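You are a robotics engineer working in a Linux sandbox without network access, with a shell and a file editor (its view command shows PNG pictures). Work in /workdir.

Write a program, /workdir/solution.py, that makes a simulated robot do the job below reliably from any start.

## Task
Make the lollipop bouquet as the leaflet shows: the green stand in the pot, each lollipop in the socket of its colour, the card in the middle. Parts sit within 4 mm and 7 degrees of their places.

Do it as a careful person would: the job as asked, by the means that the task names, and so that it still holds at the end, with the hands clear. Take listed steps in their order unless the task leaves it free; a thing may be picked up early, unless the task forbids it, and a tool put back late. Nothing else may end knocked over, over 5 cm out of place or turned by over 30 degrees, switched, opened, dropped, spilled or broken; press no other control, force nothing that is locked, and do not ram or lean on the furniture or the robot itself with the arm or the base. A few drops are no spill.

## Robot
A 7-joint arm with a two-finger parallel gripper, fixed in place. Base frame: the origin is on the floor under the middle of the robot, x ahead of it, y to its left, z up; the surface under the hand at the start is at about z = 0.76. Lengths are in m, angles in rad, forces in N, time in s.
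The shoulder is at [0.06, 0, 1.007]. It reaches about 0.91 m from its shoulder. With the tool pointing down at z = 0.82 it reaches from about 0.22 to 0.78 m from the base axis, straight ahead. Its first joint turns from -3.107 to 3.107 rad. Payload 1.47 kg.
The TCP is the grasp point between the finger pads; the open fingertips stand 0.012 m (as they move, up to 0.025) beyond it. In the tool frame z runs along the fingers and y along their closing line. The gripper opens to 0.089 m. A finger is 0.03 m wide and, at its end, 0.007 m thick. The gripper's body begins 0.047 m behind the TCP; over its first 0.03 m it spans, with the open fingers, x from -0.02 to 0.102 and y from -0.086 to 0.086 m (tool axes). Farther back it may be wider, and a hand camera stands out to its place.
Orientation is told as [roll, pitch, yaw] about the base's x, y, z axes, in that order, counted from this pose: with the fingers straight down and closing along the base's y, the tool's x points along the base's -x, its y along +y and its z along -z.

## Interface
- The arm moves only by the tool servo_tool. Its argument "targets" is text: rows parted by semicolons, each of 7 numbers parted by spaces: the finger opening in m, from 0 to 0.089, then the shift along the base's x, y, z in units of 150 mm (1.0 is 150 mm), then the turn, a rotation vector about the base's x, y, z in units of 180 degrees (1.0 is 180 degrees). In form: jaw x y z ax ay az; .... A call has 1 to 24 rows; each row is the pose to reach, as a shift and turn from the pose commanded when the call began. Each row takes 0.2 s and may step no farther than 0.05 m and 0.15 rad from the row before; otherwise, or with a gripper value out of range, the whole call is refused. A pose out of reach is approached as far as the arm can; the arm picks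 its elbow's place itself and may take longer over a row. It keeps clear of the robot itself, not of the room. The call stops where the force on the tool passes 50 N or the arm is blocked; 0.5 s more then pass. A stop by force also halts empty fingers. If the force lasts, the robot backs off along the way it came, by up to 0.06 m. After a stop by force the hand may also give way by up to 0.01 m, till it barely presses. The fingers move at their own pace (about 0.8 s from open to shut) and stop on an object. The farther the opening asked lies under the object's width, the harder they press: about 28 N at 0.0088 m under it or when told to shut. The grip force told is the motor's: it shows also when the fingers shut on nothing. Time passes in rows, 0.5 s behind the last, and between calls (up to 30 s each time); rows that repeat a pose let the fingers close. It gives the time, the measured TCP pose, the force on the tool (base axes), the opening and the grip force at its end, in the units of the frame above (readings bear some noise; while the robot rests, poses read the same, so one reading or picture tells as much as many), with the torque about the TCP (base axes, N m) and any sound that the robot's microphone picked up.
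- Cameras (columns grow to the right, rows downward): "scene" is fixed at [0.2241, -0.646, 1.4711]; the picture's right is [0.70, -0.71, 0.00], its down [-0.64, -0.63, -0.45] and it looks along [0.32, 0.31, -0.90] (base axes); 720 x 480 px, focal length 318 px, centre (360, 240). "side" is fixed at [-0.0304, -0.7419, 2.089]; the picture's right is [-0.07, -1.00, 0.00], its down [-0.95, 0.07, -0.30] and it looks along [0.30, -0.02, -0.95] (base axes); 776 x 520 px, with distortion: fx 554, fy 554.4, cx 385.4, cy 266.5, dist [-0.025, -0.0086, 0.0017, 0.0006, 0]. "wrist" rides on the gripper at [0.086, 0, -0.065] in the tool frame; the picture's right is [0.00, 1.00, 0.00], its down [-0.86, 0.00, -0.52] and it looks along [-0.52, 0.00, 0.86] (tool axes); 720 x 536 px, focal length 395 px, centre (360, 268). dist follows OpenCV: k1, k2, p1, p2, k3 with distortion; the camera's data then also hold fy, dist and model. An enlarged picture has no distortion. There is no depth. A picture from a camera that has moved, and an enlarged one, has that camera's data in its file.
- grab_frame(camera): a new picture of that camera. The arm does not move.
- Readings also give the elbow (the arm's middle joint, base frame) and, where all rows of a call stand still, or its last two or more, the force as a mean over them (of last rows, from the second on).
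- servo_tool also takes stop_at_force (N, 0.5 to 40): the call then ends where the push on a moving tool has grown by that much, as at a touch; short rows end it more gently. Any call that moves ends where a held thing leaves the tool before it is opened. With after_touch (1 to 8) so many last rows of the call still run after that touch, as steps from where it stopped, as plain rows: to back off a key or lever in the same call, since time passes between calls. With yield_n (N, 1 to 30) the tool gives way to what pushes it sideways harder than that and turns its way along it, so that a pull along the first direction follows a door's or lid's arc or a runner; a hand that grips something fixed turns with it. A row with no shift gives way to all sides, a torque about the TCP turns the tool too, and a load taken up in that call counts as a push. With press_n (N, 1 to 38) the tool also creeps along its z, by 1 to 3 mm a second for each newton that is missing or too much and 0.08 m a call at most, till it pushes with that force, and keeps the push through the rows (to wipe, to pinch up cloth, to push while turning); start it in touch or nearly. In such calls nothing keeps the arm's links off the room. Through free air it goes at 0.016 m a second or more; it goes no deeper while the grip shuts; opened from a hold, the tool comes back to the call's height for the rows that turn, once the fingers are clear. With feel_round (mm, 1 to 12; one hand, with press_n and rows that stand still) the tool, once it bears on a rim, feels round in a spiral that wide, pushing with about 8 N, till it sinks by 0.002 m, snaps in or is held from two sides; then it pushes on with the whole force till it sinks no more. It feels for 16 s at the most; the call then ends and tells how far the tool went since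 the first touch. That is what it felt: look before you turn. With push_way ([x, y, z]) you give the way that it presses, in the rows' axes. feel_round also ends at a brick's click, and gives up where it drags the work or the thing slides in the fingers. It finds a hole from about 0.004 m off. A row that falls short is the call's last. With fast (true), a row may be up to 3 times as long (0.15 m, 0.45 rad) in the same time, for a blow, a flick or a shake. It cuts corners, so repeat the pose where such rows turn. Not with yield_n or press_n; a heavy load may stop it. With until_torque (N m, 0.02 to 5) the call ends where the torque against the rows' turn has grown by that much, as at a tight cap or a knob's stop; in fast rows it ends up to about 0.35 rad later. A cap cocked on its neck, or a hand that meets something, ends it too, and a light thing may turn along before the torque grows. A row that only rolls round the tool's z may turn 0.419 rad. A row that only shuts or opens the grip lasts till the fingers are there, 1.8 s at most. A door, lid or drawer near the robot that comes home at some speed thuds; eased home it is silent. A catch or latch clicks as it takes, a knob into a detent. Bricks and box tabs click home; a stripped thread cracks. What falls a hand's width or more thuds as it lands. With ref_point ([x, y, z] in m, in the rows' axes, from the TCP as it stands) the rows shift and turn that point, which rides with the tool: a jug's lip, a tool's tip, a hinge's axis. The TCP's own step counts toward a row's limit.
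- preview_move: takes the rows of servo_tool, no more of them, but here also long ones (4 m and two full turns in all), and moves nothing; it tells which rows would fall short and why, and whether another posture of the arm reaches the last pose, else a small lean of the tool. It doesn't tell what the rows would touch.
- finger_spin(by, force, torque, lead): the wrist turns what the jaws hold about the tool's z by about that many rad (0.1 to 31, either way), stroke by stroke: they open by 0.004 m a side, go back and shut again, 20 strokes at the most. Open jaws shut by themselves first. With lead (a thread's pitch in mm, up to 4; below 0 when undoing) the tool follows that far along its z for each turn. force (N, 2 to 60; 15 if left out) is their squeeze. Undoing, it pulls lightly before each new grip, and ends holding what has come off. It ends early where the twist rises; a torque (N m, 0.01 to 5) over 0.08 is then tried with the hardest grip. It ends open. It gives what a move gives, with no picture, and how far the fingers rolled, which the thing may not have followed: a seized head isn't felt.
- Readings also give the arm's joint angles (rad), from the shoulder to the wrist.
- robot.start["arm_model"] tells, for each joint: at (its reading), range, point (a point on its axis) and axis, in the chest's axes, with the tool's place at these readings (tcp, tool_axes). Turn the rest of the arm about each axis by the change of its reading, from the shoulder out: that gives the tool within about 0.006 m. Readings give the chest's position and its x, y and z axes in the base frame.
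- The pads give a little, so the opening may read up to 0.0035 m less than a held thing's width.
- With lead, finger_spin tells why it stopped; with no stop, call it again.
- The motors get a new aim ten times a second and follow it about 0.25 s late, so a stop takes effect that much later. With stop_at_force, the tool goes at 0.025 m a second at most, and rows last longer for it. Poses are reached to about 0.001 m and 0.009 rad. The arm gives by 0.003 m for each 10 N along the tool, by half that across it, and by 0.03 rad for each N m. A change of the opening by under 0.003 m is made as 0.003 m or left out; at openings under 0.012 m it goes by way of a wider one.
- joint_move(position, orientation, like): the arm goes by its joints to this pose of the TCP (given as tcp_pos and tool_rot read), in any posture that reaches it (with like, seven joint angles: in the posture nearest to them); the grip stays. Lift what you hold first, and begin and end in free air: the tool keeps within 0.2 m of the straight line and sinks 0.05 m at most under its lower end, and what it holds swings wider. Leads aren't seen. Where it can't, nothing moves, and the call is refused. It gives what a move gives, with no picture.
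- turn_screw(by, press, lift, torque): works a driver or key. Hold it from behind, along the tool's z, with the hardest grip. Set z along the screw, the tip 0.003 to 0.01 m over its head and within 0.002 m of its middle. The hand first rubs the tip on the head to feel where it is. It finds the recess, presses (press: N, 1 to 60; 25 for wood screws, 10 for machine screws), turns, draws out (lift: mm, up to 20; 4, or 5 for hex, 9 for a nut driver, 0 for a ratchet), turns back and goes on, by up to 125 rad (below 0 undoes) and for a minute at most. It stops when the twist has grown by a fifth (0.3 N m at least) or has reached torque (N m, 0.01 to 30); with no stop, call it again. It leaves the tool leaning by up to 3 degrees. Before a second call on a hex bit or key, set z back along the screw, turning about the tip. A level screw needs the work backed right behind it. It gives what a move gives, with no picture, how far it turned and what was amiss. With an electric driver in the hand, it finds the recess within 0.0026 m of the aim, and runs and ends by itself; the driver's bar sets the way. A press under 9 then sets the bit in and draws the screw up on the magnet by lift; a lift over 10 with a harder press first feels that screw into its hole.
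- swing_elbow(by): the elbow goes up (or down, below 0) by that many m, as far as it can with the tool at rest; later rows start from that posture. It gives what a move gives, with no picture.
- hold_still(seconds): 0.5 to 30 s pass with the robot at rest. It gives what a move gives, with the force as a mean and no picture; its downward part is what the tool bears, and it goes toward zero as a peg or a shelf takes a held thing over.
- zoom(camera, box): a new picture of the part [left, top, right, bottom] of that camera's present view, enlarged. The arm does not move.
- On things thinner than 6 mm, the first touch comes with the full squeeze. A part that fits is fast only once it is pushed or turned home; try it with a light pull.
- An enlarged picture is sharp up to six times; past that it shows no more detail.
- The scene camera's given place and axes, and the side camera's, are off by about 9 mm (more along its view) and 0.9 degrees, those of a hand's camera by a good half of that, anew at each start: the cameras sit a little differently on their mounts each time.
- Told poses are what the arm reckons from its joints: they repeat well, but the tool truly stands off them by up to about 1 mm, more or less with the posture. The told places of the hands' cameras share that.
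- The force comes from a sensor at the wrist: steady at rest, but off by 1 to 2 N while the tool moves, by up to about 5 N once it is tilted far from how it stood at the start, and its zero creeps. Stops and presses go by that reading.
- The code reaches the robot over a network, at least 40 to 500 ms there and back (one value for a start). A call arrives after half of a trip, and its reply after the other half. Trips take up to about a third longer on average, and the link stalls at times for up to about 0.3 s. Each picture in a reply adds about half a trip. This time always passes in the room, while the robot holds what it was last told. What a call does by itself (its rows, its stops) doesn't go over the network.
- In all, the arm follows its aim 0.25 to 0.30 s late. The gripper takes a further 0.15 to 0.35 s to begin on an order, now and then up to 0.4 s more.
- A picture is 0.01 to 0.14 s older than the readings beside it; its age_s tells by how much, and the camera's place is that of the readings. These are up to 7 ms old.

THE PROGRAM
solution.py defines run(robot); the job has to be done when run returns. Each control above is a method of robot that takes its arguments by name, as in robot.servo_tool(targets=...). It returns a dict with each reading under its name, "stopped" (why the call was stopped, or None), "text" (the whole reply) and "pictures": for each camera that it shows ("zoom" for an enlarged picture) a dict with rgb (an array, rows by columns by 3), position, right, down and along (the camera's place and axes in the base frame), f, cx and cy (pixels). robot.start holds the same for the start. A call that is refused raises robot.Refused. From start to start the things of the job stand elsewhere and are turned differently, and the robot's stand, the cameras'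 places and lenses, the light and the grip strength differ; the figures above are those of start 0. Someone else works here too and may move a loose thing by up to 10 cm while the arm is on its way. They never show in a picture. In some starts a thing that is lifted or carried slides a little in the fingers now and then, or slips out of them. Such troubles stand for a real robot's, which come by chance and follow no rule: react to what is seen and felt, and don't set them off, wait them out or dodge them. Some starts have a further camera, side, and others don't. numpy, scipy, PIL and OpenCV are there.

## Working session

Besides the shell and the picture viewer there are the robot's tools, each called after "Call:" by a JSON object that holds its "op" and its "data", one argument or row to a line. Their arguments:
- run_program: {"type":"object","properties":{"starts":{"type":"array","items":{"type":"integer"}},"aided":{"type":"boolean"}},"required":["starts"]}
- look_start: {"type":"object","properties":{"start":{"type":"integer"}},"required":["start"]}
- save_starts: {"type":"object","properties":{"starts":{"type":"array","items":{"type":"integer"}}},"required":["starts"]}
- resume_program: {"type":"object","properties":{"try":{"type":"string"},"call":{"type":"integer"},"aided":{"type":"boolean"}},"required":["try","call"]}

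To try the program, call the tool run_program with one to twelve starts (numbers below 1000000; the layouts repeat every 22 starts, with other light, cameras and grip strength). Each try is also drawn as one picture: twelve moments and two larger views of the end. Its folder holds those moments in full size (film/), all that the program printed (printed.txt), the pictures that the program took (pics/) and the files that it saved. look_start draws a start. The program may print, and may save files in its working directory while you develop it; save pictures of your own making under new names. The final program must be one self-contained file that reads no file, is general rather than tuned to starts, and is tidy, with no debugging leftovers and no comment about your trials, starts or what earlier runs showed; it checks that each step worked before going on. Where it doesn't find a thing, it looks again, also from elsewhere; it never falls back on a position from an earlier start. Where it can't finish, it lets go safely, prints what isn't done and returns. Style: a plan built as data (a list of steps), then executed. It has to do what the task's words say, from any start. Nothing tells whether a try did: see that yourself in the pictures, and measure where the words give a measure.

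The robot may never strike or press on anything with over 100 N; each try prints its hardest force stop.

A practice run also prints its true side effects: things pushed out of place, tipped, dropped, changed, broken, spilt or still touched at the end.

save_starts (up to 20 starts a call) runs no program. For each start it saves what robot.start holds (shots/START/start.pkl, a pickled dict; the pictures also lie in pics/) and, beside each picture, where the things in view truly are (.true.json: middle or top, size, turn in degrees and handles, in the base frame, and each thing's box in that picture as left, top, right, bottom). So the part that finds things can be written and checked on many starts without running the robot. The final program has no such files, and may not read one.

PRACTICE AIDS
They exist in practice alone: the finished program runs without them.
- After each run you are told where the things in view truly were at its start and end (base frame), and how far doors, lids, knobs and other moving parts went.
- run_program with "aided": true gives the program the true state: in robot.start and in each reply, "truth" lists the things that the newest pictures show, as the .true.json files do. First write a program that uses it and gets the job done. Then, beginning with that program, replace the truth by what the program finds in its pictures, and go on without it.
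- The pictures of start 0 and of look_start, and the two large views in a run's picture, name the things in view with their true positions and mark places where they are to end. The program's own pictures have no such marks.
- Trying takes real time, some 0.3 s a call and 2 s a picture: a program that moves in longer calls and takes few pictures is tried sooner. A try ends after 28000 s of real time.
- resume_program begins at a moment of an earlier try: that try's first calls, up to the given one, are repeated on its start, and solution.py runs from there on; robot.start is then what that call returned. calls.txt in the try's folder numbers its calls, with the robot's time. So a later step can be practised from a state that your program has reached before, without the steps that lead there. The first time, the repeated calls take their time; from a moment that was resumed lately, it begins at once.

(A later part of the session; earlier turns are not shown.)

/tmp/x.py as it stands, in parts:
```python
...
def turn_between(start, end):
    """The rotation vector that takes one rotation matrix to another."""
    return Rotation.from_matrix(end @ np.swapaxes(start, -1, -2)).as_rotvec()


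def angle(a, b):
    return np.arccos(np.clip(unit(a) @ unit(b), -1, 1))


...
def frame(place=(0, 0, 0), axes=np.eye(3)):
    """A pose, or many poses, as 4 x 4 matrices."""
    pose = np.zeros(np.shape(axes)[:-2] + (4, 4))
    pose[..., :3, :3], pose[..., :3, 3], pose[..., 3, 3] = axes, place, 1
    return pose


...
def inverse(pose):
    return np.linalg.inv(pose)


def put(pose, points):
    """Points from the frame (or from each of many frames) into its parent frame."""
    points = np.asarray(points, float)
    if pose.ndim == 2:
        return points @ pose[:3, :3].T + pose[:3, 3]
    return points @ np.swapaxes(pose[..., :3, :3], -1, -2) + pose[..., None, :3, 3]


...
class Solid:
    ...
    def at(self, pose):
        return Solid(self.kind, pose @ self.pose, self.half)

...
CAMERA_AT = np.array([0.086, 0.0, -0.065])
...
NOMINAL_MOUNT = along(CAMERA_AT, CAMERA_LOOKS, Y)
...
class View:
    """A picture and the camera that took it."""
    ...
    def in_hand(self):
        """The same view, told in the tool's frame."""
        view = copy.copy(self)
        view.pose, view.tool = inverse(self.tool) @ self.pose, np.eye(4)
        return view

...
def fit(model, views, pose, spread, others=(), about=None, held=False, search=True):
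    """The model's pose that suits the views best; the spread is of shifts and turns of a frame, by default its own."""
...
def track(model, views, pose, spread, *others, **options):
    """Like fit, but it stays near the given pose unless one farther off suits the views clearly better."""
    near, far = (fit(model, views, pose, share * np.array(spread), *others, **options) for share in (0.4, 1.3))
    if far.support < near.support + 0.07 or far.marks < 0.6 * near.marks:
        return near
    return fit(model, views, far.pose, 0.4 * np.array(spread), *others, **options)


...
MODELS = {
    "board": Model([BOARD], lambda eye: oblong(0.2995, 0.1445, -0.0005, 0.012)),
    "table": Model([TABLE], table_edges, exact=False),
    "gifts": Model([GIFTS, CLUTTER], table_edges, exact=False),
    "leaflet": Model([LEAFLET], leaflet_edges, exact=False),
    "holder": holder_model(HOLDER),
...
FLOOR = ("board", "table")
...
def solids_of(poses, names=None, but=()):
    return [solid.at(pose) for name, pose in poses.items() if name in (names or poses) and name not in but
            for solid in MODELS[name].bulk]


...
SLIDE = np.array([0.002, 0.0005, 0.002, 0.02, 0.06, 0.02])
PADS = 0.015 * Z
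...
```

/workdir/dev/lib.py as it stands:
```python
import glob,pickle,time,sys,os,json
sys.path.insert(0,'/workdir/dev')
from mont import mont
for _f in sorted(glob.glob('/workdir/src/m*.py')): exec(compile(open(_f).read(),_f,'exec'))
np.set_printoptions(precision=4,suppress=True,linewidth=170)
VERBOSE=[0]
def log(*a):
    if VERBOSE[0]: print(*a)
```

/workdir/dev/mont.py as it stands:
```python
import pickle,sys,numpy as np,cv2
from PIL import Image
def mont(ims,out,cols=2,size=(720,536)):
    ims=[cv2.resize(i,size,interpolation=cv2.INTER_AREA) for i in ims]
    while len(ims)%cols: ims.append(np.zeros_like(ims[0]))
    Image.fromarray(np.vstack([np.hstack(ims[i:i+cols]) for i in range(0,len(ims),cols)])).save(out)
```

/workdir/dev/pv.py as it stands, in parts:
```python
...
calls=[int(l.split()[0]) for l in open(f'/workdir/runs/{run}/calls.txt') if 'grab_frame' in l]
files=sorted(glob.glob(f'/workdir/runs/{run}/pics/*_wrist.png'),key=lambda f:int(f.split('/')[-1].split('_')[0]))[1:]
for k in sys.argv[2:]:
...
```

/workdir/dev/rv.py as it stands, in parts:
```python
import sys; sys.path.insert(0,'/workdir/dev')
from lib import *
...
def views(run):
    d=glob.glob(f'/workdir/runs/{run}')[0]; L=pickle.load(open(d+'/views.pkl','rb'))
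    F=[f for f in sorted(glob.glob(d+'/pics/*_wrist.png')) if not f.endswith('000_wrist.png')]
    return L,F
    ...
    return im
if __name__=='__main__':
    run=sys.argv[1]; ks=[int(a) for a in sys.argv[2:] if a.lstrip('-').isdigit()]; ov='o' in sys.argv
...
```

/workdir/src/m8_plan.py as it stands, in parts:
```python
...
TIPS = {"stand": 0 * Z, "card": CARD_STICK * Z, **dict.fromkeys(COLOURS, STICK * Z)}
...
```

Call:
{"op": "run_program", "data": {
  "starts": [166,170,171,174,175,188,167,168]
}}

```text
start 166: the program ran to its end; ended at 664 s after 369 calls; force stops 0; side effects: none; picture: runs/039_start166/film.png
truly, at the start (base frame, m): pink flower pot middle [0.227, -0.407, 0.802], turned 146.0 degrees; green stand middle [0.13, -0.502, 0.801], turned 62.0 degrees; red lollipop middle [0.607, -0.309, 0.774], turned 37.0 degrees; yellow lollipop middle [0.555, -0.395, 0.777], turned 54.0 degrees; blue lollipop middle [0.431, -0.196, 0.777], turned -67.0 degrees; orange lollipop middle [0.575, -0.139, 0.769], turned 90.0 degrees; purple lollipop middle [0.279, -0.485, 0.778], turned -9.0 degrees; round greeting card middle [0.202, -0.67, 0.867], turned -135.0 degrees; grey work board middle [0.329, -0.456, 0.764], turned -135.0 degrees; lollipop holder middle [0.463, -0.322, 0.784], turned -135.0 degrees
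truly, at the end (base frame, m): pink flower pot middle [0.227, -0.407, 0.802], turned 146.0 degrees; green stand middle [0.228, -0.406, 0.851], turned -124.0 degrees; red lollipop middle [0.192, -0.382, 0.888], turned -160.0 degrees; yellow lollipop middle [0.194, -0.433, 0.888], turned 150.0 degrees; blue lollipop middle [0.242, -0.447, 0.888], turned -47.0 degrees; orange lollipop middle [0.271, -0.405, 0.888], turned -78.0 degrees; purple lollipop middle [0.24, -0.365, 0.888], turned 125.0 degrees; round greeting card middle [0.228, -0.406, 0.917], turned -124.0 degrees; grey work board middle [0.329, -0.456, 0.764], turned -135.0 degrees; card holder middle [0.202, -0.668, 0.784], turned -135.0 degrees
truly, parts that move: upper blank front wall turns from 90 (shut) to 0 (open) degrees: 0 at the start, 0 to 0 on the way, 0 at the end; upper blank right front tab turns from 90 (shut) to 0 (open) degrees: -0 at the start, -0 to -0 on the way, -0 at the end
Trouble with the green stand in the pot: the stand left the fingers.
The bouquet is done.

start 170: the program ran to its end; ended at 644 s after 313 calls; force stops 0; side effects: none; picture: runs/039_start170/film.png
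truly, at the start (base frame, m): pink flower pot middle [0.453, -0.479, 0.802], turned 149.0 degrees; green stand middle [0.18, -0.646, 0.801], turned -137.0 degrees; red lollipop middle [0.411, -0.395, 0.778], turned 82.0 degrees; yellow lollipop middle [0.618, -0.172, 0.769], turned 73.0 degrees; blue lollipop middle [0.434, -0.293, 0.795], turned -92.0 degrees; orange lollipop middle [0.311, -0.51, 0.778], turned 93.0 degrees; purple lollipop middle [0.305, -0.367, 0.776], turned -14.0 degrees; round greeting card middle [0.273, -0.67, 0.867], turned -135.0 degrees; grey work board middle [0.4, -0.456, 0.764], turned -135.0 degrees; lollipop holder middle [0.534, -0.322, 0.784], turned -135.0 degrees; card holder middle [0.272, -0.668, 0.784], turned -135.0 degrees
truly, at the end (base frame, m): pink flower pot middle [0.453, -0.479, 0.802], turned 149.0 degrees; green stand middle [0.453, -0.479, 0.851], turned -121.0 degrees; red lollipop middle [0.416, -0.457, 0.888], turned 156.0 degrees; yellow lollipop middle [0.421, -0.508, 0.888], turned 37.0 degrees; blue lollipop middle [0.469, -0.519, 0.888], turned -92.0 degrees; orange lollipop middle [0.495, -0.476, 0.888], turned -2.0 degrees; purple lollipop middle [0.462, -0.438, 0.888], turned 20.0 degrees; round greeting card middle [0.453, -0.479, 0.917], turned -121.0 degrees; grey work board middle [0.4, -0.456, 0.764], turned -135.0 degrees; leaflet middle [0.585, -0.663, 0.893], turned -136.0 degrees; lollipop holder middle [0.534, -0.322, 0.784], turned -135.0 degrees
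truly, parts that move: upper blank right front tab turns from 90 (shut) to 0 (open) degrees: -0 at the start, -0 to -0 on the way, -0 at the end
The bouquet is done.

start 171: the program ran to its end; ended at 507 s after 243 calls; force stops 0; side effects: none; picture: runs/039_start171/film.png
truly, at the start (base frame, m): pink flower pot middle [0.192, -0.438, 0.802], turned 45.0 degrees; green stand middle [0.278, -0.323, 0.801], turned -55.0 degrees; red lollipop middle [0.319, -0.507, 0.778], turned -18.0 degrees; yellow lollipop middle [0.524, -0.381, 0.778], turned 145.0 degrees; blue lollipop middle [0.163, -0.559, 0.778], turned 75.0 degrees; orange lollipop middle [0.394, -0.449, 0.778], turned 49.0 degrees; purple lollipop middle [0.32, -0.413, 0.795], turned 177.0 degrees; round greeting card middle [0.167, -0.705, 0.867], turned -135.0 degrees; card holder middle [0.166, -0.704, 0.784], turned -135.0 degrees; grey work board middle [0.294, -0.491, 0.764], turned -135.0 degrees
truly, at the end (base frame, m): pink flower pot middle [0.192, -0.438, 0.802], turned 45.0 degrees; green stand middle [0.192, -0.438, 0.851], turned -136.0 degrees; red lollipop middle [0.162, -0.408, 0.888], turned -99.0 degrees; yellow lollipop middle [0.154, -0.458, 0.888], turned 61.0 degrees; blue lollipop middle [0.199, -0.481, 0.888], turned 36.0 degrees; orange lollipop middle [0.235, -0.446, 0.888], turned -69.0 degrees; purple lollipop middle [0.212, -0.4, 0.888], turned -160.0 degrees; round greeting card middle [0.192, -0.438, 0.917], turned -136.0 degrees; grey work board middle [0.294, -0.491, 0.764], turned -135.0 degrees; card holder middle [0.166, -0.704, 0.784], turned -135.0 degrees
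truly, parts that move: upper blank right front tab turns from 90 (shut) to 0 (open) degrees: -0 at the start, -0 to -0 on the way, -0 at the end; lower blank right front tab turns from 90 (shut) to 0 (open) degrees: -0 at the start, -0 to -0 on the way, -0 at the end
The bouquet is done.

start 174: the program ran to its end; ended at 659 s after 354 calls; force stops 0; side effects: none; picture: runs/039_start174/film.png
truly, at the start (base frame, m): pink flower pot middle [0.367, -0.521, 0.802], turned 56.0 degrees; green stand middle [0.195, -0.507, 0.801], turned -88.0 degrees; red lollipop middle [0.576, -0.38, 0.775], turned -16.0 degrees; yellow lollipop middle [0.503, -0.457, 0.778], turned -28.0 degrees; blue lollipop middle [0.563, -0.231, 0.769], turned -161.0 degrees; orange lollipop middle [0.228, -0.667, 0.778], turned 115.0 degrees; purple lollipop middle [0.373, -0.365, 0.778], turned -73.0 degrees; round greeting card middle [0.202, -0.741, 0.867], turned -135.0 degrees
truly, at the end (base frame, m): pink flower pot middle [0.367, -0.521, 0.802], turned 56.0 degrees; green stand middle [0.368, -0.521, 0.851], turned -124.0 degrees; red lollipop middle [0.332, -0.497, 0.888], turned -147.0 degrees; yellow lollipop middle [0.334, -0.547, 0.888], turned 114.0 degrees; blue lollipop middle [0.382, -0.562, 0.888], turned -13.0 degrees; orange lollipop middle [0.411, -0.519, 0.888], turned -18.0 degrees; purple lollipop middle [0.38, -0.48, 0.888], turned -85.0 degrees; round greeting card middle [0.368, -0.521, 0.917], turned -124.0 degrees; grey work board middle [0.329, -0.527, 0.764], turned -135.0 degrees; lollipop holder middle [0.463, -0.392, 0.784], turned -135.0 degrees; leaflet middle [0.513, -0.725, 0.893], turned -132.0 degrees
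truly, parts that move: upper blank right front tab turns from 90 (shut) to 0 (open) degrees: -0 at the start, -0 to -0 on the way, -0 at the end
Trouble with the green stand in the pot: the stand is not where it was.
The bouquet is done.

start 175: the program ran to its end; ended at 530 s after 300 calls; force stops 0; side effects: none; picture: runs/039_start175/film.png
truly, at the start (base frame, m): pink flower pot middle [0.326, -0.541, 0.802], turned -108.0 degrees; green stand middle [0.128, -0.605, 0.801], turned 61.0 degrees; red lollipop middle [0.425, -0.238, 0.779], turned -85.0 degrees; yellow lollipop middle [0.36, -0.352, 0.778], turned 128.0 degrees; blue lollipop middle [0.433, -0.242, 0.776], turned -55.0 degrees; orange lollipop middle [0.592, -0.414, 0.776], turned -32.0 degrees; purple lollipop middle [0.232, -0.446, 0.774], turned -148.0 degrees; round greeting card middle [0.202, -0.741, 0.867], turned -135.0 degrees; grey work board middle [0.329, -0.527, 0.764], turned -135.0 degrees; lollipop holder middle [0.463, -0.392, 0.784], turned -135.0 degrees; card holder middle [0.202, -0.739, 0.784], turned -135.0 degrees; leaflet middle [0.484, -0.753, 0.893], turned -135.0 degrees
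truly, at the end (base frame, m): pink flower pot middle [0.326, -0.541, 0.802], turned -108.0 degrees; green stand middle [0.326, -0.541, 0.851], turned -108.0 degrees; red lollipop middle [0.286, -0.528, 0.888], turned -9.0 degrees; yellow lollipop middle [0.301, -0.576, 0.888], turned 61.0 degrees; blue lollipop middle [0.352, -0.576, 0.888], turned 59.0 degrees; orange lollipop middle [0.367, -0.528, 0.888], turned -176.0 degrees; purple lollipop middle [0.327, -0.498, 0.888], turned 134.0 degrees; round greeting card middle [0.326, -0.541, 0.917], turned -108.0 degrees; grey work board middle [0.329, -0.527, 0.764], turned -135.0 degrees; lollipop holder middle [0.463, -0.392, 0.784], turned -135.0 degrees; leaflet middle [0.484, -0.753, 0.893], turned -135.0 degrees; card holder middle [0.202, -0.739, 0.784], turned -135.0 degrees
truly, parts that move: upper blank right front tab turns from 90 (shut) to 0 (open) degrees: -0 at the start, -0 to -0 on the way, -0 at the end
The bouquet is done.

start 188: the program ran to its end; ended at 637 s after 362 calls; force stops 0; side effects: none; picture: runs/039_start188/film.png
truly, at the start (base frame, m): pink flower pot middle [0.227, -0.407, 0.802], turned 146.0 degrees; green stand middle [0.13, -0.502, 0.801], turned 62.0 degrees; red lollipop middle [0.607, -0.309, 0.774], turned 37.0 degrees; yellow lollipop middle [0.555, -0.395, 0.777], turned 54.0 degrees; blue lollipop middle [0.431, -0.196, 0.777], turned -67.0 degrees; orange lollipop middle [0.575, -0.139, 0.769], turned 90.0 degrees; purple lollipop middle [0.279, -0.485, 0.778], turned -9.0 degrees; round greeting card middle [0.202, -0.67, 0.867], turned -135.0 degrees; lollipop holder middle [0.463, -0.322, 0.784], turned -135.0 degrees
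truly, at the end (base frame, m): pink flower pot middle [0.227, -0.407, 0.802], turned 146.0 degrees; green stand middle [0.228, -0.407, 0.851], turned -124.0 degrees; red lollipop middle [0.192, -0.382, 0.888], turned -160.0 degrees; yellow lollipop middle [0.194, -0.434, 0.888], turned 143.0 degrees; blue lollipop middle [0.242, -0.447, 0.888], turned -48.0 degrees; orange lollipop middle [0.271, -0.405, 0.888], turned -78.0 degrees; purple lollipop middle [0.24, -0.365, 0.888], turned 124.0 degrees; round greeting card middle [0.228, -0.407, 0.917], turned -123.0 degrees; grey work board middle [0.329, -0.456, 0.764], turned -135.0 degrees; card holder middle [0.203, -0.667, 0.784], turned -135.0 degrees
truly, parts that move: upper blank right front tab turns from 90 (shut) to 0 (open) degrees: -0 at the start, -0 to -0 on the way, -0 at the end; lower blank right front tab turns from 90 (shut) to 0 (open) degrees: -0 at the start, -0 to -0 on the way, -0 at the end; upper blank front wall turns from 90 (shut) to 0 (open) degrees: 0 at the start, 0 to 0 on the way, 0 at the end; lower blank front wall turns from 90 (shut) to 0 (open) degrees: 0 at the start, 0 to 0 on the way, 0 at the end
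Trouble with the yellow lollipop in its socket: the yellow lollipop is not where it was.
The bouquet is done.

start 167: the program ran to its end; ended at 480 s after 254 calls; force stops 0; side effects: none; picture: runs/039_start167/film.png
truly, at the start (base frame, m): pink flower pot middle [0.44, -0.539, 0.802], turned -99.0 degrees; green stand middle [0.243, -0.503, 0.801], turned 164.0 degrees; red lollipop middle [0.765, -0.195, 0.769], turned -159.0 degrees; yellow lollipop middle [0.54, -0.237, 0.778], turned 172.0 degrees; blue lollipop middle [0.366, -0.303, 0.769], turned -16.0 degrees; orange lollipop middle [0.486, -0.248, 0.773], turned 34.0 degrees; purple lollipop middle [0.409, -0.421, 0.778], turned -137.0 degrees; round greeting card middle [0.308, -0.706, 0.867], turned -135.0 degrees; grey work board middle [0.435, -0.491, 0.764], turned -135.0 degrees
truly, at the end (base frame, m): pink flower pot middle [0.44, -0.539, 0.802], turned -99.0 degrees; green stand middle [0.44, -0.54, 0.851], turned -99.0 degrees; red lollipop middle [0.398, -0.533, 0.888], turned 30.0 degrees; yellow lollipop middle [0.421, -0.578, 0.888], turned 52.0 degrees; blue lollipop middle [0.471, -0.569, 0.888], turned 44.0 degrees; orange lollipop middle [0.478, -0.519, 0.888], turned 163.0 degrees; purple lollipop middle [0.433, -0.497, 0.888], turned -92.0 degrees; round greeting card middle [0.44, -0.539, 0.917], turned -99.0 degrees; grey work board middle [0.435, -0.491, 0.764], turned -135.0 degrees; leaflet middle [0.582, -0.719, 0.893], turned -134.0 degrees; lollipop holder middle [0.569, -0.357, 0.784], turned -135.0 degrees; card holder middle [0.307, -0.703, 0.784], turned -135.0 degrees
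truly, parts that move: upper blank right front tab turns from 90 (shut) to 0 (open) degrees: -0 at the start, -0 to -0 on the way, -0 at the end
The bouquet is done.

start 168: the program ran to its end; ended at 535 s after 305 calls; force stops 0; side effects: none; picture: runs/039_start168/film.png
truly, at the start (base frame, m): pink flower pot middle [0.247, -0.584, 0.802], turned -134.0 degrees; green stand middle [0.097, -0.686, 0.801], turned 73.0 degrees; red lollipop middle [0.51, -0.366, 0.773], turned -150.0 degrees; yellow lollipop middle [0.425, -0.3, 0.774], turned -39.0 degrees; blue lollipop middle [0.389, -0.532, 0.778], turned 49.0 degrees; orange lollipop middle [0.328, -0.324, 0.773], turned -79.0 degrees; purple lollipop middle [0.29, -0.467, 0.778], turned -2.0 degrees; round greeting card middle [0.162, -0.783, 0.867], turned -134.0 degrees; lollipop holder middle [0.417, -0.43, 0.784], turned -134.0 degrees; grey work board middle [0.285, -0.566, 0.764], turned -134.0 degrees
truly, at the end (base frame, m): pink flower pot middle [0.247, -0.584, 0.802], turned -134.0 degrees; green stand middle [0.248, -0.584, 0.851], turned -134.0 degrees; red lollipop middle [0.217, -0.554, 0.888], turned 82.0 degrees; yellow lollipop middle [0.21, -0.604, 0.888], turned 106.0 degrees; blue lollipop middle [0.255, -0.626, 0.888], turned 34.0 degrees; orange lollipop middle [0.29, -0.59, 0.888], turned 24.0 degrees; purple lollipop middle [0.267, -0.545, 0.888], turned -62.0 degrees; round greeting card middle [0.248, -0.584, 0.917], turned -134.0 degrees; grey work board middle [0.285, -0.567, 0.764], turned -134.0 degrees; lollipop holder middle [0.417, -0.43, 0.784], turned -134.0 degrees; leaflet middle [0.461, -0.777, 0.893], turned -137.0 degrees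; card holder middle [0.162, -0.781, 0.784], turned -134.0 degrees
truly, parts that move: upper blank right front tab turns from 90 (shut) to 0 (open) degrees: -0 at the start, -0 to -0 on the way, -0 at the end; lower blank right front tab turns from 90 (shut) to 0 (open) degrees: -0 at the start, -0 to -0 on the way, -0 at the end
The bouquet is done.
```

```bash
cd /workdir; cp -r src src_bak_039 2>/dev/null; python3 dev/final.py /workdir/solution.py; cat dev/sum.py; python3 dev/sum.py '039*' | cut -c1-260; for f in runs/039_*/log.txt; do echo -n "$(basename $(dirname $f)): refused $(grep -c '^refused' $f) "; grep "^push\|^mend" $f | awk '{if($1=="mend") printf "[%s] ",$0; else printf "%s:%s ",substr($2,1,1),$4}'; echo; done
```

```text
unused run
unused local insert_card _tries
unused local turn_card _tries
undefined set() 2052 lines
import sys,re,glob
for d in sorted(sum((glob.glob('/workdir/runs/'+a) for a in sys.argv[1:]),[])):
    out=[]; seat=None
    for l in open(d+'/log.txt'):
        l=l.rstrip()
        if l.startswith('== carry'):
            w=l.split(); out.append(f"\n {w[2]}>{' '.join(w[3:-4])} h{w[-4]} {w[-2]}/{w[-1]}")
        elif l.startswith('== shove'): out.append('\n'+l[2:])
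        elif l.startswith('route') and int(l.split()[1])<-6: out.append(' route'+l.split()[1])
        elif l.startswith('== turn'): out.append('\n turn '+l.split()[2])
        elif l.startswith('push'): 
            s=float(l.split()[3]); out.append(' ok' if s<2 else f' SHORT{s}')
        elif 'left the tool' in l: out.append(' SLIP@'+l.split()[1])
        elif l.startswith('<run_path>'): out.append(' !'+l.split(': ',1)[1])
        elif l.startswith('refused'): out.append(' refused')
        elif l.startswith('found') and l.endswith('None'): out.append(' ?'+l.split()[1])
        elif l.startswith('  held'):
            t=[abs(float(x)) for x in re.findall(r'-?[\d.]+',l.split('turn')[1])]
            if max(t)>3.5: out.append(f' turned{max(t)}')
            if float(l.split()[2])<0.6: out.append(' held'+l.split()[2])
        elif l.startswith('  refit'):
            w=l.replace('card holder','cardholder').split(); t=[abs(float(x)) for x in re.findall(r'-?[\d.]+',l.split('[')[1])]
            if float(w[2])<0.6 or int(w[3])<30: out.append(f' refit:{w[1]},{w[2]},{w[3]}')
            elif max(t)>4.5: out.append(f' moved:{w[1]},{max(t)}')
        elif l.startswith('    .') and 'stopped' in l and 'as was asked' not in l: out.append(' STOP:'+l.split(']')[2][:70])
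    print(d.split('/')[-1],''.join(out).replace('\n',' |'))
039_start166  | purple>board h0 1.0/3.03 ok | stand>pot h1 1.0/3.78 SLIP@121.1 !the stand left the fingers | stand>pot h1 1.0/3.77 ok | blue>stand h0 1.0/3.71 ok | orange>stand h0 1.0/3.1 ok | purple>stand h0 0.82/3.56 ok | red>board h0 0.67/0.73 ok | yellow>b
039_start167  | stand>pot h1 1.0/3.89 ok | red>stand h0 1.0/3.87 ok | yellow>stand h0 1.0/3.87 refused ok | blue>stand h0 0.8/3.25 ok | orange>stand h0 1.0/3.27 ok | purple>stand h0 1.0/3.62 ok | card>stand h1 1.0/3.06 SHORT28.9 SHORT32.7 ok | turn 28.8
039_start168  | purple>board h0 0.3/2.89 ok | stand>pot h1 1.0/3.75 ok | red>stand h0 0.59/2.34 ok | orange>stand h0 0.96/2.42 ok | purple>stand h0 0.89/3.44 ok | yellow>stand h0 0.1/1.88 ok | blue>board h0 1.0/3.6 ok | blue>stand h0 0.37/2.85 ok | card>stand 
039_start170  | red>board h1 0.56/2.01 ok moved:red,6.6 | stand>pot h1 1.0/3.92 ok | red>stand h0 1.0/3.53 ok | blue>stand h0 0.39/3.17 ok | purple>stand h0 1.0/3.89 ok | yellow>stand h0 0.93/2.13 ok | orange>board h0 0.36/2.86 ok | orange>stand h0 1.0/3.17 ok
039_start171  | stand>pot h1 1.0/3.83 ok | red>stand h0 1.0/3.39 refit:stand,0.0,1 ok | blue>stand h0 1.0/3.92 ok | purple>stand h0 0.1/3.03 ok moved:purple,4.6 | yellow>stand h0 0.1/2.0 ok | orange>stand h0 0.46/1.51 ok | card>stand h1 1.0/3.05 ok | turn -36.
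039_start174  | stand>pot h1 1.0/3.93 refit:stand,0.08,240 !the stand is not where it was | stand>pot h1 1.0/3.92 ok | blue>stand h0 1.0/3.85 ok | purple>stand h0 0.99/3.86 ok | red>board h0 0.74/0.01 ok | yellow>board h0 0.56/1.06 ok | orange>stand h0 0.69/1.
039_start175  | stand>pot h1 1.0/3.76 ok | yellow>stand h0 0.32/3.18 ok | orange>stand h0 0.09/2.43 ok | purple>stand h0 1.0/2.67 ok | red>board h0 0.29/2.21 ok | blue>stand h0 1.0/3.38 ok | red>stand h0 0.92/3.32 ok | card>stand h1 1.0/3.05 ok | turn 31.2
039_start188  | purple>board h0 1.0/3.03 ok | stand>pot h1 1.0/3.78 ok | blue>stand h0 1.0/3.71 ok | orange>stand h0 1.0/3.11 ok | purple>stand h0 0.8/3.54 ok | red>board h0 0.78/0.77 ok | yellow>board h1 0.71/1.32 turned5.3 ok refit:yellow,0.54,83 | red>stand
039_start166: refused 0 p:-1.9 s:0.3 b:0.6 o:0.4 p:-0.1 r:-0.7 y:-2.2 r:0.3 y:0.2 c:26.2 [mend -3.9 [ 1.  -0.  -6.1]] c:-1.8 
039_start167: refused 1 s:0.5 r:0.3 y:0.2 b:0.1 o:0.3 p:-0.5 c:28.9 [mend -2.0 [ 0.5 -0.  -3.3]] c:32.7 [mend 1.7 [-0.4  0.   2.9]] c:-1.7 
039_start168: refused 0 p:-1.2 s:-0.3 r:-0.5 o:-0.7 p:-0.4 y:-0.2 b:-2.2 b:-1.0 c:-2.5 
039_start170: refused 0 r:-2.1 s:-0.5 r:-0.1 b:-0.7 p:-0.3 y:0.4 o:-1.3 o:-0.4 c:9.0 c:2.9 
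039_start171: refused 0 s:-0.4 r:0.3 b:-0.7 p:-0.4 y:-0.0 o:-0.0 c:-1.5 
039_start174: refused 0 s:-0.1 b:-0.6 p:-0.4 r:-2.1 y:-2.0 o:-0.0 r:-0.4 y:-0.3 c:-1.9 
039_start175: refused 0 s:0.2 y:-0.1 o:-0.4 p:-0.0 r:-2.1 b:-0.2 r:-0.1 c:-1.8 
039_start188: refused 0 p:-1.6 s:-0.1 b:0.1 o:-0.4 p:-0.4 r:-0.8 y:0.4 r:-0.4 y:0.0 c:-1.5 
```

```bash
cd /workdir; for s in 166 167 170 188; do echo "=== $s"; sed -n '/== carry card/,/== turn/p' runs/039_start$s/log.txt | grep "held\|refit\|push\|mend\|seat\|== \|as was asked" | cut -c1-125 | head -34; done
```

```text
=== 166
== carry card stand 1 0.02 1.0 3.08
  refit card 0.77 59 [ 0.9  0.  -0.4] [ 0.  -0.2 -0.1]
  refit card 0.82 53 [ 0.1 -0.8 -0.3] [ 0.1 -0.1 -0.1]
  refit card 0.83 54 [ 0.1 -0.7 -0.2] [ 0.1 -0.  -0.1]
  held card 0.8 44 at [-44.    0.1 -31.4] tip [60.  -0.2 83.5] turn [ 0.1  0.2 -0.1]
  held card 0.76 88 at [-43.4   0.  -30.3] tip [59.7 -0.1 85.4] turn [-0.1 -0.5  0.1]
  refit stand 0.77 75 [ 0.8 -0.4 -0.1] [-0.  0.  0.]
  held card 0.76 92 at [-42.4  -0.3 -28.9] tip [59.6  0.1 87.7] turn [-0.1 -0.5  0.1]
  refit stand 0.76 94 [-0.2  0.3 -0.3] [0.  0.  0.1]
    . 573.1 [ 216.3 -405.7  984.8] 0.006 27.3 [-0.2  1.9  1.4] stopped in row 8: the force on the tool changed by as much as 
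push card short 26.2
  held card 0.78 36 at [-42.2  -0.3 -29.1] tip [59.7  0.2 87.6] turn [-0.1 -0.   0.1]
  refit stand 0.74 111 [-0.   0.2 -0.2] [-0.   0.   0.1]
  seat card [  0.1   0.9 -26.1] [0.  0.1 0. ]
mend -3.9 [ 1.  -0.  -6.1]
push card short -1.8
  held card 0.77 20 at [-47.4  -0.1 -29.5] tip [61.5  0.1 80.9] turn [ 0.1  0.5 -0.1]
  refit stand 0.79 140 [-0.1  0.   0.3] [-0.   0.  -0.1]
  seat card [-0.5  0.3  2.1] [-0.6  0.3 -0. ]
  seat card [ 0.   0.  -0.1] [  0.   -0.2 -35.4]
== turn -35.4 3.2 0 2.0
=== 167
== carry card stand 1 0.02 1.0 3.06
  refit card 0.86 61 [ 1.3 -0.3  0. ] [ 0.  -0.8  0.2]
  refit card 0.89 53 [ 0.3  0.1 -0.1] [-0.1 -0.2  0.1]
  refit card 0.84 48 [0.1 0.4 0.1] [-0.2 -0.   0.1]
  held card 0.96 44 at [-45.7  -0.1 -31.5] tip [63.7 -0.  78.4] turn [-0.   2.9  0. ]
  held card 0.95 88 at [-46.6  -0.  -32.3] tip [63.9 -0.1 76.5] turn [ 0.   0.6 -0. ]
  refit stand 0.85 31 [-0.4  2.3  0.2] [-0.  0. -0.]
  held card 0.91 88 at [-45.7  -0.1 -33. ] tip [63.8 -0.  76.7] turn [-0.  -0.5  0. ]
  refit stand 0.89 79 [-0.2 -0.5  0.3] [-0.   0.   0.1]
    . 386.7 [ 435.1 -533.3  981.4] 0.006 24.9 [-0.4 -0.7  0.9] stopped in row 7: the force on the tool changed by as much as 
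push card short 28.9
  held card 0.88 38 at [-45.2  -0.2 -33.2] tip [64.2  0.1 76.7] turn [-0.1 -0.1  0. ]
  refit stand 0.86 88 [ 0.1 -0.1  0.2] [-0.  0.  0.]
  seat card [ -0.    0.7 -28. ] [-0.1 -0.3 -0.2]
mend -2.0 [ 0.5 -0.  -3.3]
    . 390.8 [ 435.3 -533.3  983.4] 0.006 24.8 [ 0.2 -1.1  0.6] stopped in row 5: the force on the tool changed by as much as 
push card short 32.7
  held card 0.9 44 at [-47.4  -0.5 -32.9] tip [64.8  0.2 74. ] turn [-0.1 -0.3  0.1]
  refit stand 0.86 81 [-0.1  0.   0.2] [-0.  0. -0.]
  seat card [ -0.1  -0.  -31.7] [ 0.3 -0.  -0.2]
mend 1.7 [-0.4  0.   2.9]
push card short -1.7
  held card 0.96 20 at [-44.7  -0.2 -33.2] tip [64.2  0.1 77.1] turn [ 0.1 -0.2 -0.1]
  refit stand 0.85 140 [-0.  -0.   0.1] [-0.1  0.   0.1]
  seat card [-0.7  0.4  1.9] [0.1 0.3 0.3]
  seat card [ 0.2 -0.3  0. ] [-0.3 -0.8 28.8]
== turn 28.8 3.2 0 1.64
=== 170
== carry card stand 1 0.02 1.0 3.06
  refit card 0.87 59 [ 1.5 -0.7  0.3] [-0.  -0.3  0.2]
  refit card 0.86 53 [-0.  -0.2  0.1] [ 0.  -0.1  0. ]
  refit card 0.87 52 [-0.1 -0.  -0. ] [0.  0.  0.3]
  held card 0.83 45 at [-44.8   0.3 -31.6] tip [61.  -0.2 81.7] turn [ 0.1  1.  -0.1]
  held card 0.78 96 at [-46.1  -0.1 -30.2] tip [60.9  0.  81.9] turn [-0.2  0.6  0.2]
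  refit stand 0.75 71 [-0.6  0.4 -0. ] [-0.  0. -0.]
  held card 0.73 94 at [-48.7  -0.2 -29.3] tip [61.1  0.2 80.1] turn [-0.1  1.4  0.1]
  refit stand 0.78 86 [-0.2  0.1 -0.4] [-0.   0.   0.1]
  held card 0.78 90 at [-50.6   0.1 -27.8] tip [61.2  0.2 79.6] turn [ 0.1  1.  -0.1]
  refit stand 0.76 84 [-0.2  0.6 -0.1] [0.  0.  0.1]
    . 519.0 [ 438.  -481.2  961.1] 0.0061 20.1 [ 1.6  0.4 -0.3] stopped in row 17: the force on the tool changed by as much a
push card short 9.0
  held card 0.62 29 at [-51.4  -0.2 -26.8] tip [61.7  0.3 79.2] turn [-0.1  0.7  0.1]
  refit stand 0.77 120 [-0.7  0.2  0.1] [ 0.  -0.1 -0.1]
  seat card [ 0.1 -0.1 -8.6] [-0.5 -0.2  0. ]
  held card 0.86 47 at [-51.1   0.1 -26.2] tip [62.   0.  79.9] turn [ 0.1 -0.1 -0.2]
  refit stand 0.76 66 [ 0.4  0.5 -0. ] [0. 0. 0.]
  held card 0.89 92 at [-49.7   0.3 -25.8] tip [61.5  0.  82.2] turn [ 0.  -1.  -0.1]
  refit stand 0.64 91 [-0.1 -0.1 -0.2] [-0.  0. -0.]
    . 535.8 [ 438.2 -478.4  956.9] 0.0061 20.5 [ 1.9  0.1 -0.4] stopped in row 20: the force on the tool changed by as much a
push card short 2.9
  held card 0.93 23 at [-49.3   0.3 -26.2] tip [61.   0.1 82.6] turn [-0.  -0.4 -0. ]
  refit stand 0.74 155 [ 0.5 -0.5 -0. ] [0.  0.  0.1]
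  seat card [-0.2 -1.6 -2.6] [0.5 0.1 0.1]
  seat card [ 0.1  0.3 -0.2] [ -0.    0.4 -24.6]
== turn -24.6 3.2 0 1.88
=== 188
== carry card stand 1 0.02 1.0 3.15
  refit card 0.82 58 [ 0.3 -0.4  0.4] [-0.  -0.1  0.1]
  refit card 0.81 52 [ 0.1 -0.3  0. ] [-0. -0.  0.]
  refit card 0.83 54 [-0.  -0.1 -0. ] [-0.   0.   0.1]
  held card 0.86 44 at [-44.3  -0.1 -33.3] tip [60.1  0.2 81.3] turn [-0.1  0.3  0.1]
  held card 0.85 88 at [-43.9  -0.1 -33.4] tip [60.   0.2 81.6] turn [-0.  -0.2  0. ]
  refit stand 0.82 77 [ 0.3  0.  -0. ] [-0.   0.   0.1]
  held card 0.77 88 at [-42.4  -0.1 -33.1] tip [59.5  0.2 83.7] turn [-0. -1.  0.]
  refit stand 0.84 93 [ 0.1 -0.2 -0.1] [-0.   0.  -0.1]
push card short -1.5
  held card 0.87 20 at [-42.1   0.1 -33.3] tip [59.2  0.2 83.9] turn [ 0.1 -0.3 -0.1]
  refit stand 0.84 149 [ 0.6 -0.1 -0.3] [-0.  0.  0.]
  seat card [-0.4 -0.6  1.6] [0.4 0.3 0.3]
  seat card [ 0.1  0.1 -0.1] [ -0.1   0.3 -42.1]
== turn -42.1 3.2 0 2.0
```

```bash
cd /workdir; cat dev/rv.py | head -30; cat > dev/s9.py <<'E'
import sys; sys.path.insert(0,'/workdir/dev')
from lib import *
import re
from PIL import Image
def load(run):
    V=pickle.load(open(f'{run}/views.pkl','rb'))
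    files=sorted(glob.glob(f'{run}/pics/*_wrist.png'),key=lambda f:int(f.split('/')[-1].split('_')[0]))[1:]
    def get(k):
        d=V[k]; pic=json.load(open(files[k][:-3]+'json')); pic['rgb']=np.array(Image.open(files[k]).convert('RGB'))
        v=View(pic,d['offset'],d['opening'],d['joints']); v.gain=d['gain']; v.pose=d['pose']; v.tool=d['pose']@inverse(d['mount'])@inverse(NOMINAL_MOUNT)
        return v,d['poses']
    return get
def carries(run,name):
    out=[];cur=None;k=None
    for l in open(run+'/log.txt'):
        if l.startswith('== '):
            cur=dict(pre=None,held=[],push=None) if l.startswith(f'== carry {name} stand') else None
            if cur: out.append(cur)
        elif l.startswith('  picture'): k=int(l.split()[1])
        elif cur and cur['push'] is None:
            if l.startswith('  refit '+name) and not cur['held']: cur['pre']=k
            if l.startswith('  held'): cur['held'].append(k)
            if l.startswith('push'): cur['push']=float(l.split()[3])
    return [c for c in out if c['push'] is not None]
pads=frame(PADS)
def seq(name,pics,held0,mode):
    held=anchor=held0; last=None; model=MODELS[name]
    for view,poses in pics:
        others=[s.at(inverse(view.tool)) for s in solids_of(poses,but=[name,*FLOOR])]; g=view.in_hand()
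        start=held if mode==0 else anchor
        found=track(model,[g],start,2.5*SLIDE,others,pads,held=True)
        if last:
            both=fit(model,[g,last],found.pose,SLIDE,others,pads,held=True) if mode<2 else track(model,[g,last],start,2.5*SLIDE,others,pads,held=True)
            found=both if both.support>0.88*found.support else found
        last=g; held=found.pose
        if angle(put(held,TIPS[name])-CAMERA_AT,put(anchor,TIPS[name])-CAMERA_AT)>0.015: anchor=held
    d=put(held,TIPS[name])-put(held0,TIPS[name])
    return f"[{d[0]*1e3:5.1f} {d[1]*1e3:4.1f} {d[2]*1e3:5.1f} {np.degrees(turn_between(held0[:3,:3],held[:3,:3]))[1]:5.1f}]"
if __name__=='__main__':
  name=sys.argv[1]
  for run in sorted(sum((glob.glob('/workdir/runs/'+a) for a in sys.argv[2:]),[])):
    get=load(run)
    for c in carries(run,name):
        pics=[get(k) for k in c['held']]
        held0=inverse(get(c['pre'])[0].tool)@pics[0][1][name]
        print(run.split('/')[-1].ljust(13),len(pics),f"{c['push']:5.1f}",*[seq(name,pics,held0,m) for m in (0,1,2)],flush=True)
E
python3 dev/s9.py card '039*' '034*' '030*' > /tmp/o1.txt & python3 dev/s9.py card '029*' '027*' > /tmp/o2.txt; wait; cat /tmp/o1.txt /tmp/o2.txt
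```

```text
import sys; sys.path.insert(0,'/workdir/dev')
from lib import *
from PIL import Image
KIN=Kinematics(pickle.load(open('/workdir/shots/0/start.pkl','rb')))
def views(run):
    d=glob.glob(f'/workdir/runs/{run}')[0]; L=pickle.load(open(d+'/views.pkl','rb'))
    F=[f for f in sorted(glob.glob(d+'/pics/*_wrist.png')) if not f.endswith('000_wrist.png')]
    return L,F
def view(run,k):
    L,F=views(run); e=L[k]; j=json.load(open(F[k][:-3]+'json')); j['rgb']=np.array(Image.open(F[k]).convert('RGB'))
    v=View(j,e['offset'],e['opening'],e['joints']); v.correct(KIN.drift(e['joints'],e.get('errors',0)),e['mount']); v.gain=e['gain']; v.poses=e['poses']; v.next=L[k+1]['poses'] if k+1<len(L) else e['poses']; return v
def draw(v,poses,names=None,im=None,col=(255,0,255)):
    im=v.rgb.copy() if im is None else im
    for n in names or poses:
        if n in ('table','gifts','board','leaflet') or n not in poses: continue
        m=MODELS[n].edges(local(poses[n],v.eye))
        for u in v.project(put(poses[n],m[:,:3])):
            if abs(u).max()<3000: cv2.circle(im,(int(u[0]*8),int(u[1]*8)),6,col,-1,cv2.LINE_AA,3)
    return im
if __name__=='__main__':
    run=sys.argv[1]; ks=[int(a) for a in sys.argv[2:] if a.lstrip('-').isdigit()]; ov='o' in sys.argv
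    ims=[]
    for k in ks:
        v=view(run,k); im=draw(v,v.poses) if ov else v.rgb.copy(); cv2.putText(im,str(k),(5,25),0,.9,(255,255,0),2); ims.append(im)
    n=len(ims); mont(ims,'/workdir/pics/a.png',1 if n==1 else 2 if n<5 else 3,(720,536) if n<5 else (480,357))
030_start111  3  -2.0 [ -0.1  0.9   0.1   1.8] [ -0.4  0.9   1.5   0.3] [ -0.3  0.9   0.9   0.3]
030_start112  3  -2.3 [  0.2  0.4   1.2  -0.1] [  0.3  0.4   0.8  -0.1] [  0.3  0.4   0.6   0.0]
030_start114  3  -2.0 [ -0.3  0.4  -0.7  -0.1] [ -0.4  0.4   0.1  -0.3] [ -0.5  0.5   0.3  -0.4]
030_start117  4  -1.7 [  3.7 -0.4   4.5  -2.2] [  3.9 -0.5   1.7   0.3] [  4.0 -0.5   0.8   0.8]
030_start118  3  -2.1 [ -0.3  0.8   0.9   0.0] [ -0.3  0.8   1.0  -0.3] [ -0.2  0.8   0.7  -0.1]
030_start120  3  -1.4 [  0.9  0.7   2.1   0.3] [  0.9  0.7   1.9   0.4] [  0.9  0.8   1.0   0.9]
030_start121  3  -2.1 [ -0.3  0.7   2.2  -0.1] [ -0.7  0.7   4.9  -1.5] [ -0.2  0.8   1.6  -0.4]
030_start135  3  30.9 [  0.9  0.6  -3.0   0.5] [  0.7  0.6  -1.7   0.4] [  0.7  0.6  -1.3   0.4]
030_start88   4  -1.9 [  2.2  0.2  -2.9   1.6] [  2.0  0.2  -2.0   1.2] [  2.0  0.2  -2.0   1.3]
030_start93   3  -2.0 [ -0.4 -0.1   0.4  -0.8] [ -0.4 -0.1   0.4  -0.8] [ -0.4 -0.1   0.3  -0.5]
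030_start94   3  -2.4 [  4.3 -0.3   2.9   1.9] [  6.6 -0.4   2.5   3.3] [  4.4 -0.3   2.2   1.8]
034_start12   3  27.3 [  0.2  0.6   0.5   1.3] [  0.2  0.8   0.3   1.1] [ -0.2  0.7   2.7  -1.0]
034_start17   3  -1.9 [  4.5  0.5  -3.8   2.6] [  4.6  0.5  -3.8   2.9] [  4.6  0.5  -4.3   3.0]
034_start20   3  -2.6 [  0.1  0.2   0.2   0.0] [  0.2  0.2  -0.2   0.1] [  0.2  0.2  -0.1   0.1]
034_start21   4   1.6 [  0.4  0.3   4.5  -0.6] [  0.6  0.4   2.5  -0.8] [  0.8  0.4   1.7  -0.4]
039_start166  3  26.2 [ -0.2  0.3   6.3  -1.0] [  0.3  0.4   3.0  -0.6] [  0.5  0.4   1.8  -0.2]
039_start167  3  28.9 [  5.3  1.1  -7.5   6.5] [  5.0  1.1  -5.9   5.3] [  5.0  1.1  -5.4   5.0]
039_start168  3  -2.5 [ -2.0  0.5   2.2  -1.7] [ -2.6  0.5   5.0  -4.1] [ -2.6  0.5   4.9  -3.7]
039_start170  4   9.0 [  1.9  1.2  -2.7   4.6] [  1.8  1.2  -2.0   2.5] [  1.8  1.3  -2.0   2.4]
039_start171  3  -1.5 [ -0.6  0.1   3.9  -1.1] [ -0.4  0.0   2.5  -0.9] [ -0.2 -0.0   1.5  -0.5]
039_start174  3  -1.9 [  0.9  0.0  -1.5   1.0] [  0.9  0.0  -1.6   0.8] [  0.8 -0.0  -0.9   0.6]
039_start175  3  -1.8 [  1.6  0.9  -1.7   0.7] [  1.6  0.9  -1.5   1.2] [  1.5  0.9  -1.4   0.7]
039_start188  3  -1.5 [  0.5  0.1   0.6  -0.4] [  0.5  0.1   1.1  -0.2] [  0.5  0.2   0.7   0.1]
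027_start68   3  -2.4 [ -1.1  0.5   0.2  -0.6] [ -0.8  0.4  -1.7   1.1] [ -1.2  0.6   0.6   0.2]
027_start70   3  -1.3 [  0.4  0.6  -0.4   2.6] [  0.0  0.5   1.0  -0.5] [  0.2  0.6   0.5   0.4]
027_start72   3  -1.5 [ -0.6  0.6   1.4  -0.9] [ -0.3  0.7   0.4   1.0] [ -0.3  0.7   0.5   0.6]
027_start74   3  -1.7 [ -0.6 -1.0   2.5  -0.4] [ -0.4 -1.0   1.8  -0.4] [ -0.4 -1.0   1.4  -0.2]
027_start77   3  27.2 [ -2.7 -0.1   4.7  -2.2] [ -2.6 -0.1   4.2  -2.1] [ -2.4 -0.1   3.3  -1.8]
027_start95   3   0.5 [  7.3  0.9  -0.0   3.7] [  5.9  0.9  -3.3   3.7] [  2.2  1.0  -1.1   1.2]
027_start97   3  -1.4 [ -1.1 -1.5   1.7  -1.0] [  5.1 -1.5  -1.6   3.2] [ -1.0 -1.6   0.8  -0.8]
027_start98   3  -1.7 [  0.6  0.3   2.2   0.3] [  0.6  0.3   2.2  -0.1] [  0.6  0.3   1.5   0.1]
029_start113  3  -2.1 [ -1.1  0.4   0.7  -0.5] [ -1.1  0.5   0.6  -0.5] [ -1.1  0.5   0.7  -0.6]
029_start119  3  -2.0 [  0.1  0.1   0.3   0.6] [  0.1 -0.0   0.2   1.1] [  0.1 -0.0   0.1   0.8]
029_start89   3  -2.8 [  0.5  0.2   0.0   1.1] [ -0.7  0.5   6.3  -3.7] [ -0.4  0.4   4.4  -2.5]
029_start90   3  -2.0 [  0.1  1.0  -1.0  -0.9] [  0.1  1.0  -1.0   0.2] [  0.1  1.1  -0.7   0.6]
029_start92   3  -1.9 [  0.5  0.1   1.9   0.1] [  0.7  0.0   0.9   0.1] [  0.7  0.1   0.5   0.3]
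029_start96   3  -2.3 [ -0.1 -0.8   0.2  -0.3] [ -0.1 -0.8   0.3  -0.0] [ -0.1 -0.9   0.2  -0.0]
029_start97   3  -2.3 [  0.1 -1.9   2.2  -0.6] [  0.6 -2.0  -1.0   0.5] [  0.6 -2.0  -1.0   0.4]
029_start99   3  -2.2 [ -1.1  0.8   2.1  -1.1] [ -1.1  0.8   2.2  -1.1] [ -0.9  0.8   1.5  -0.8]
```

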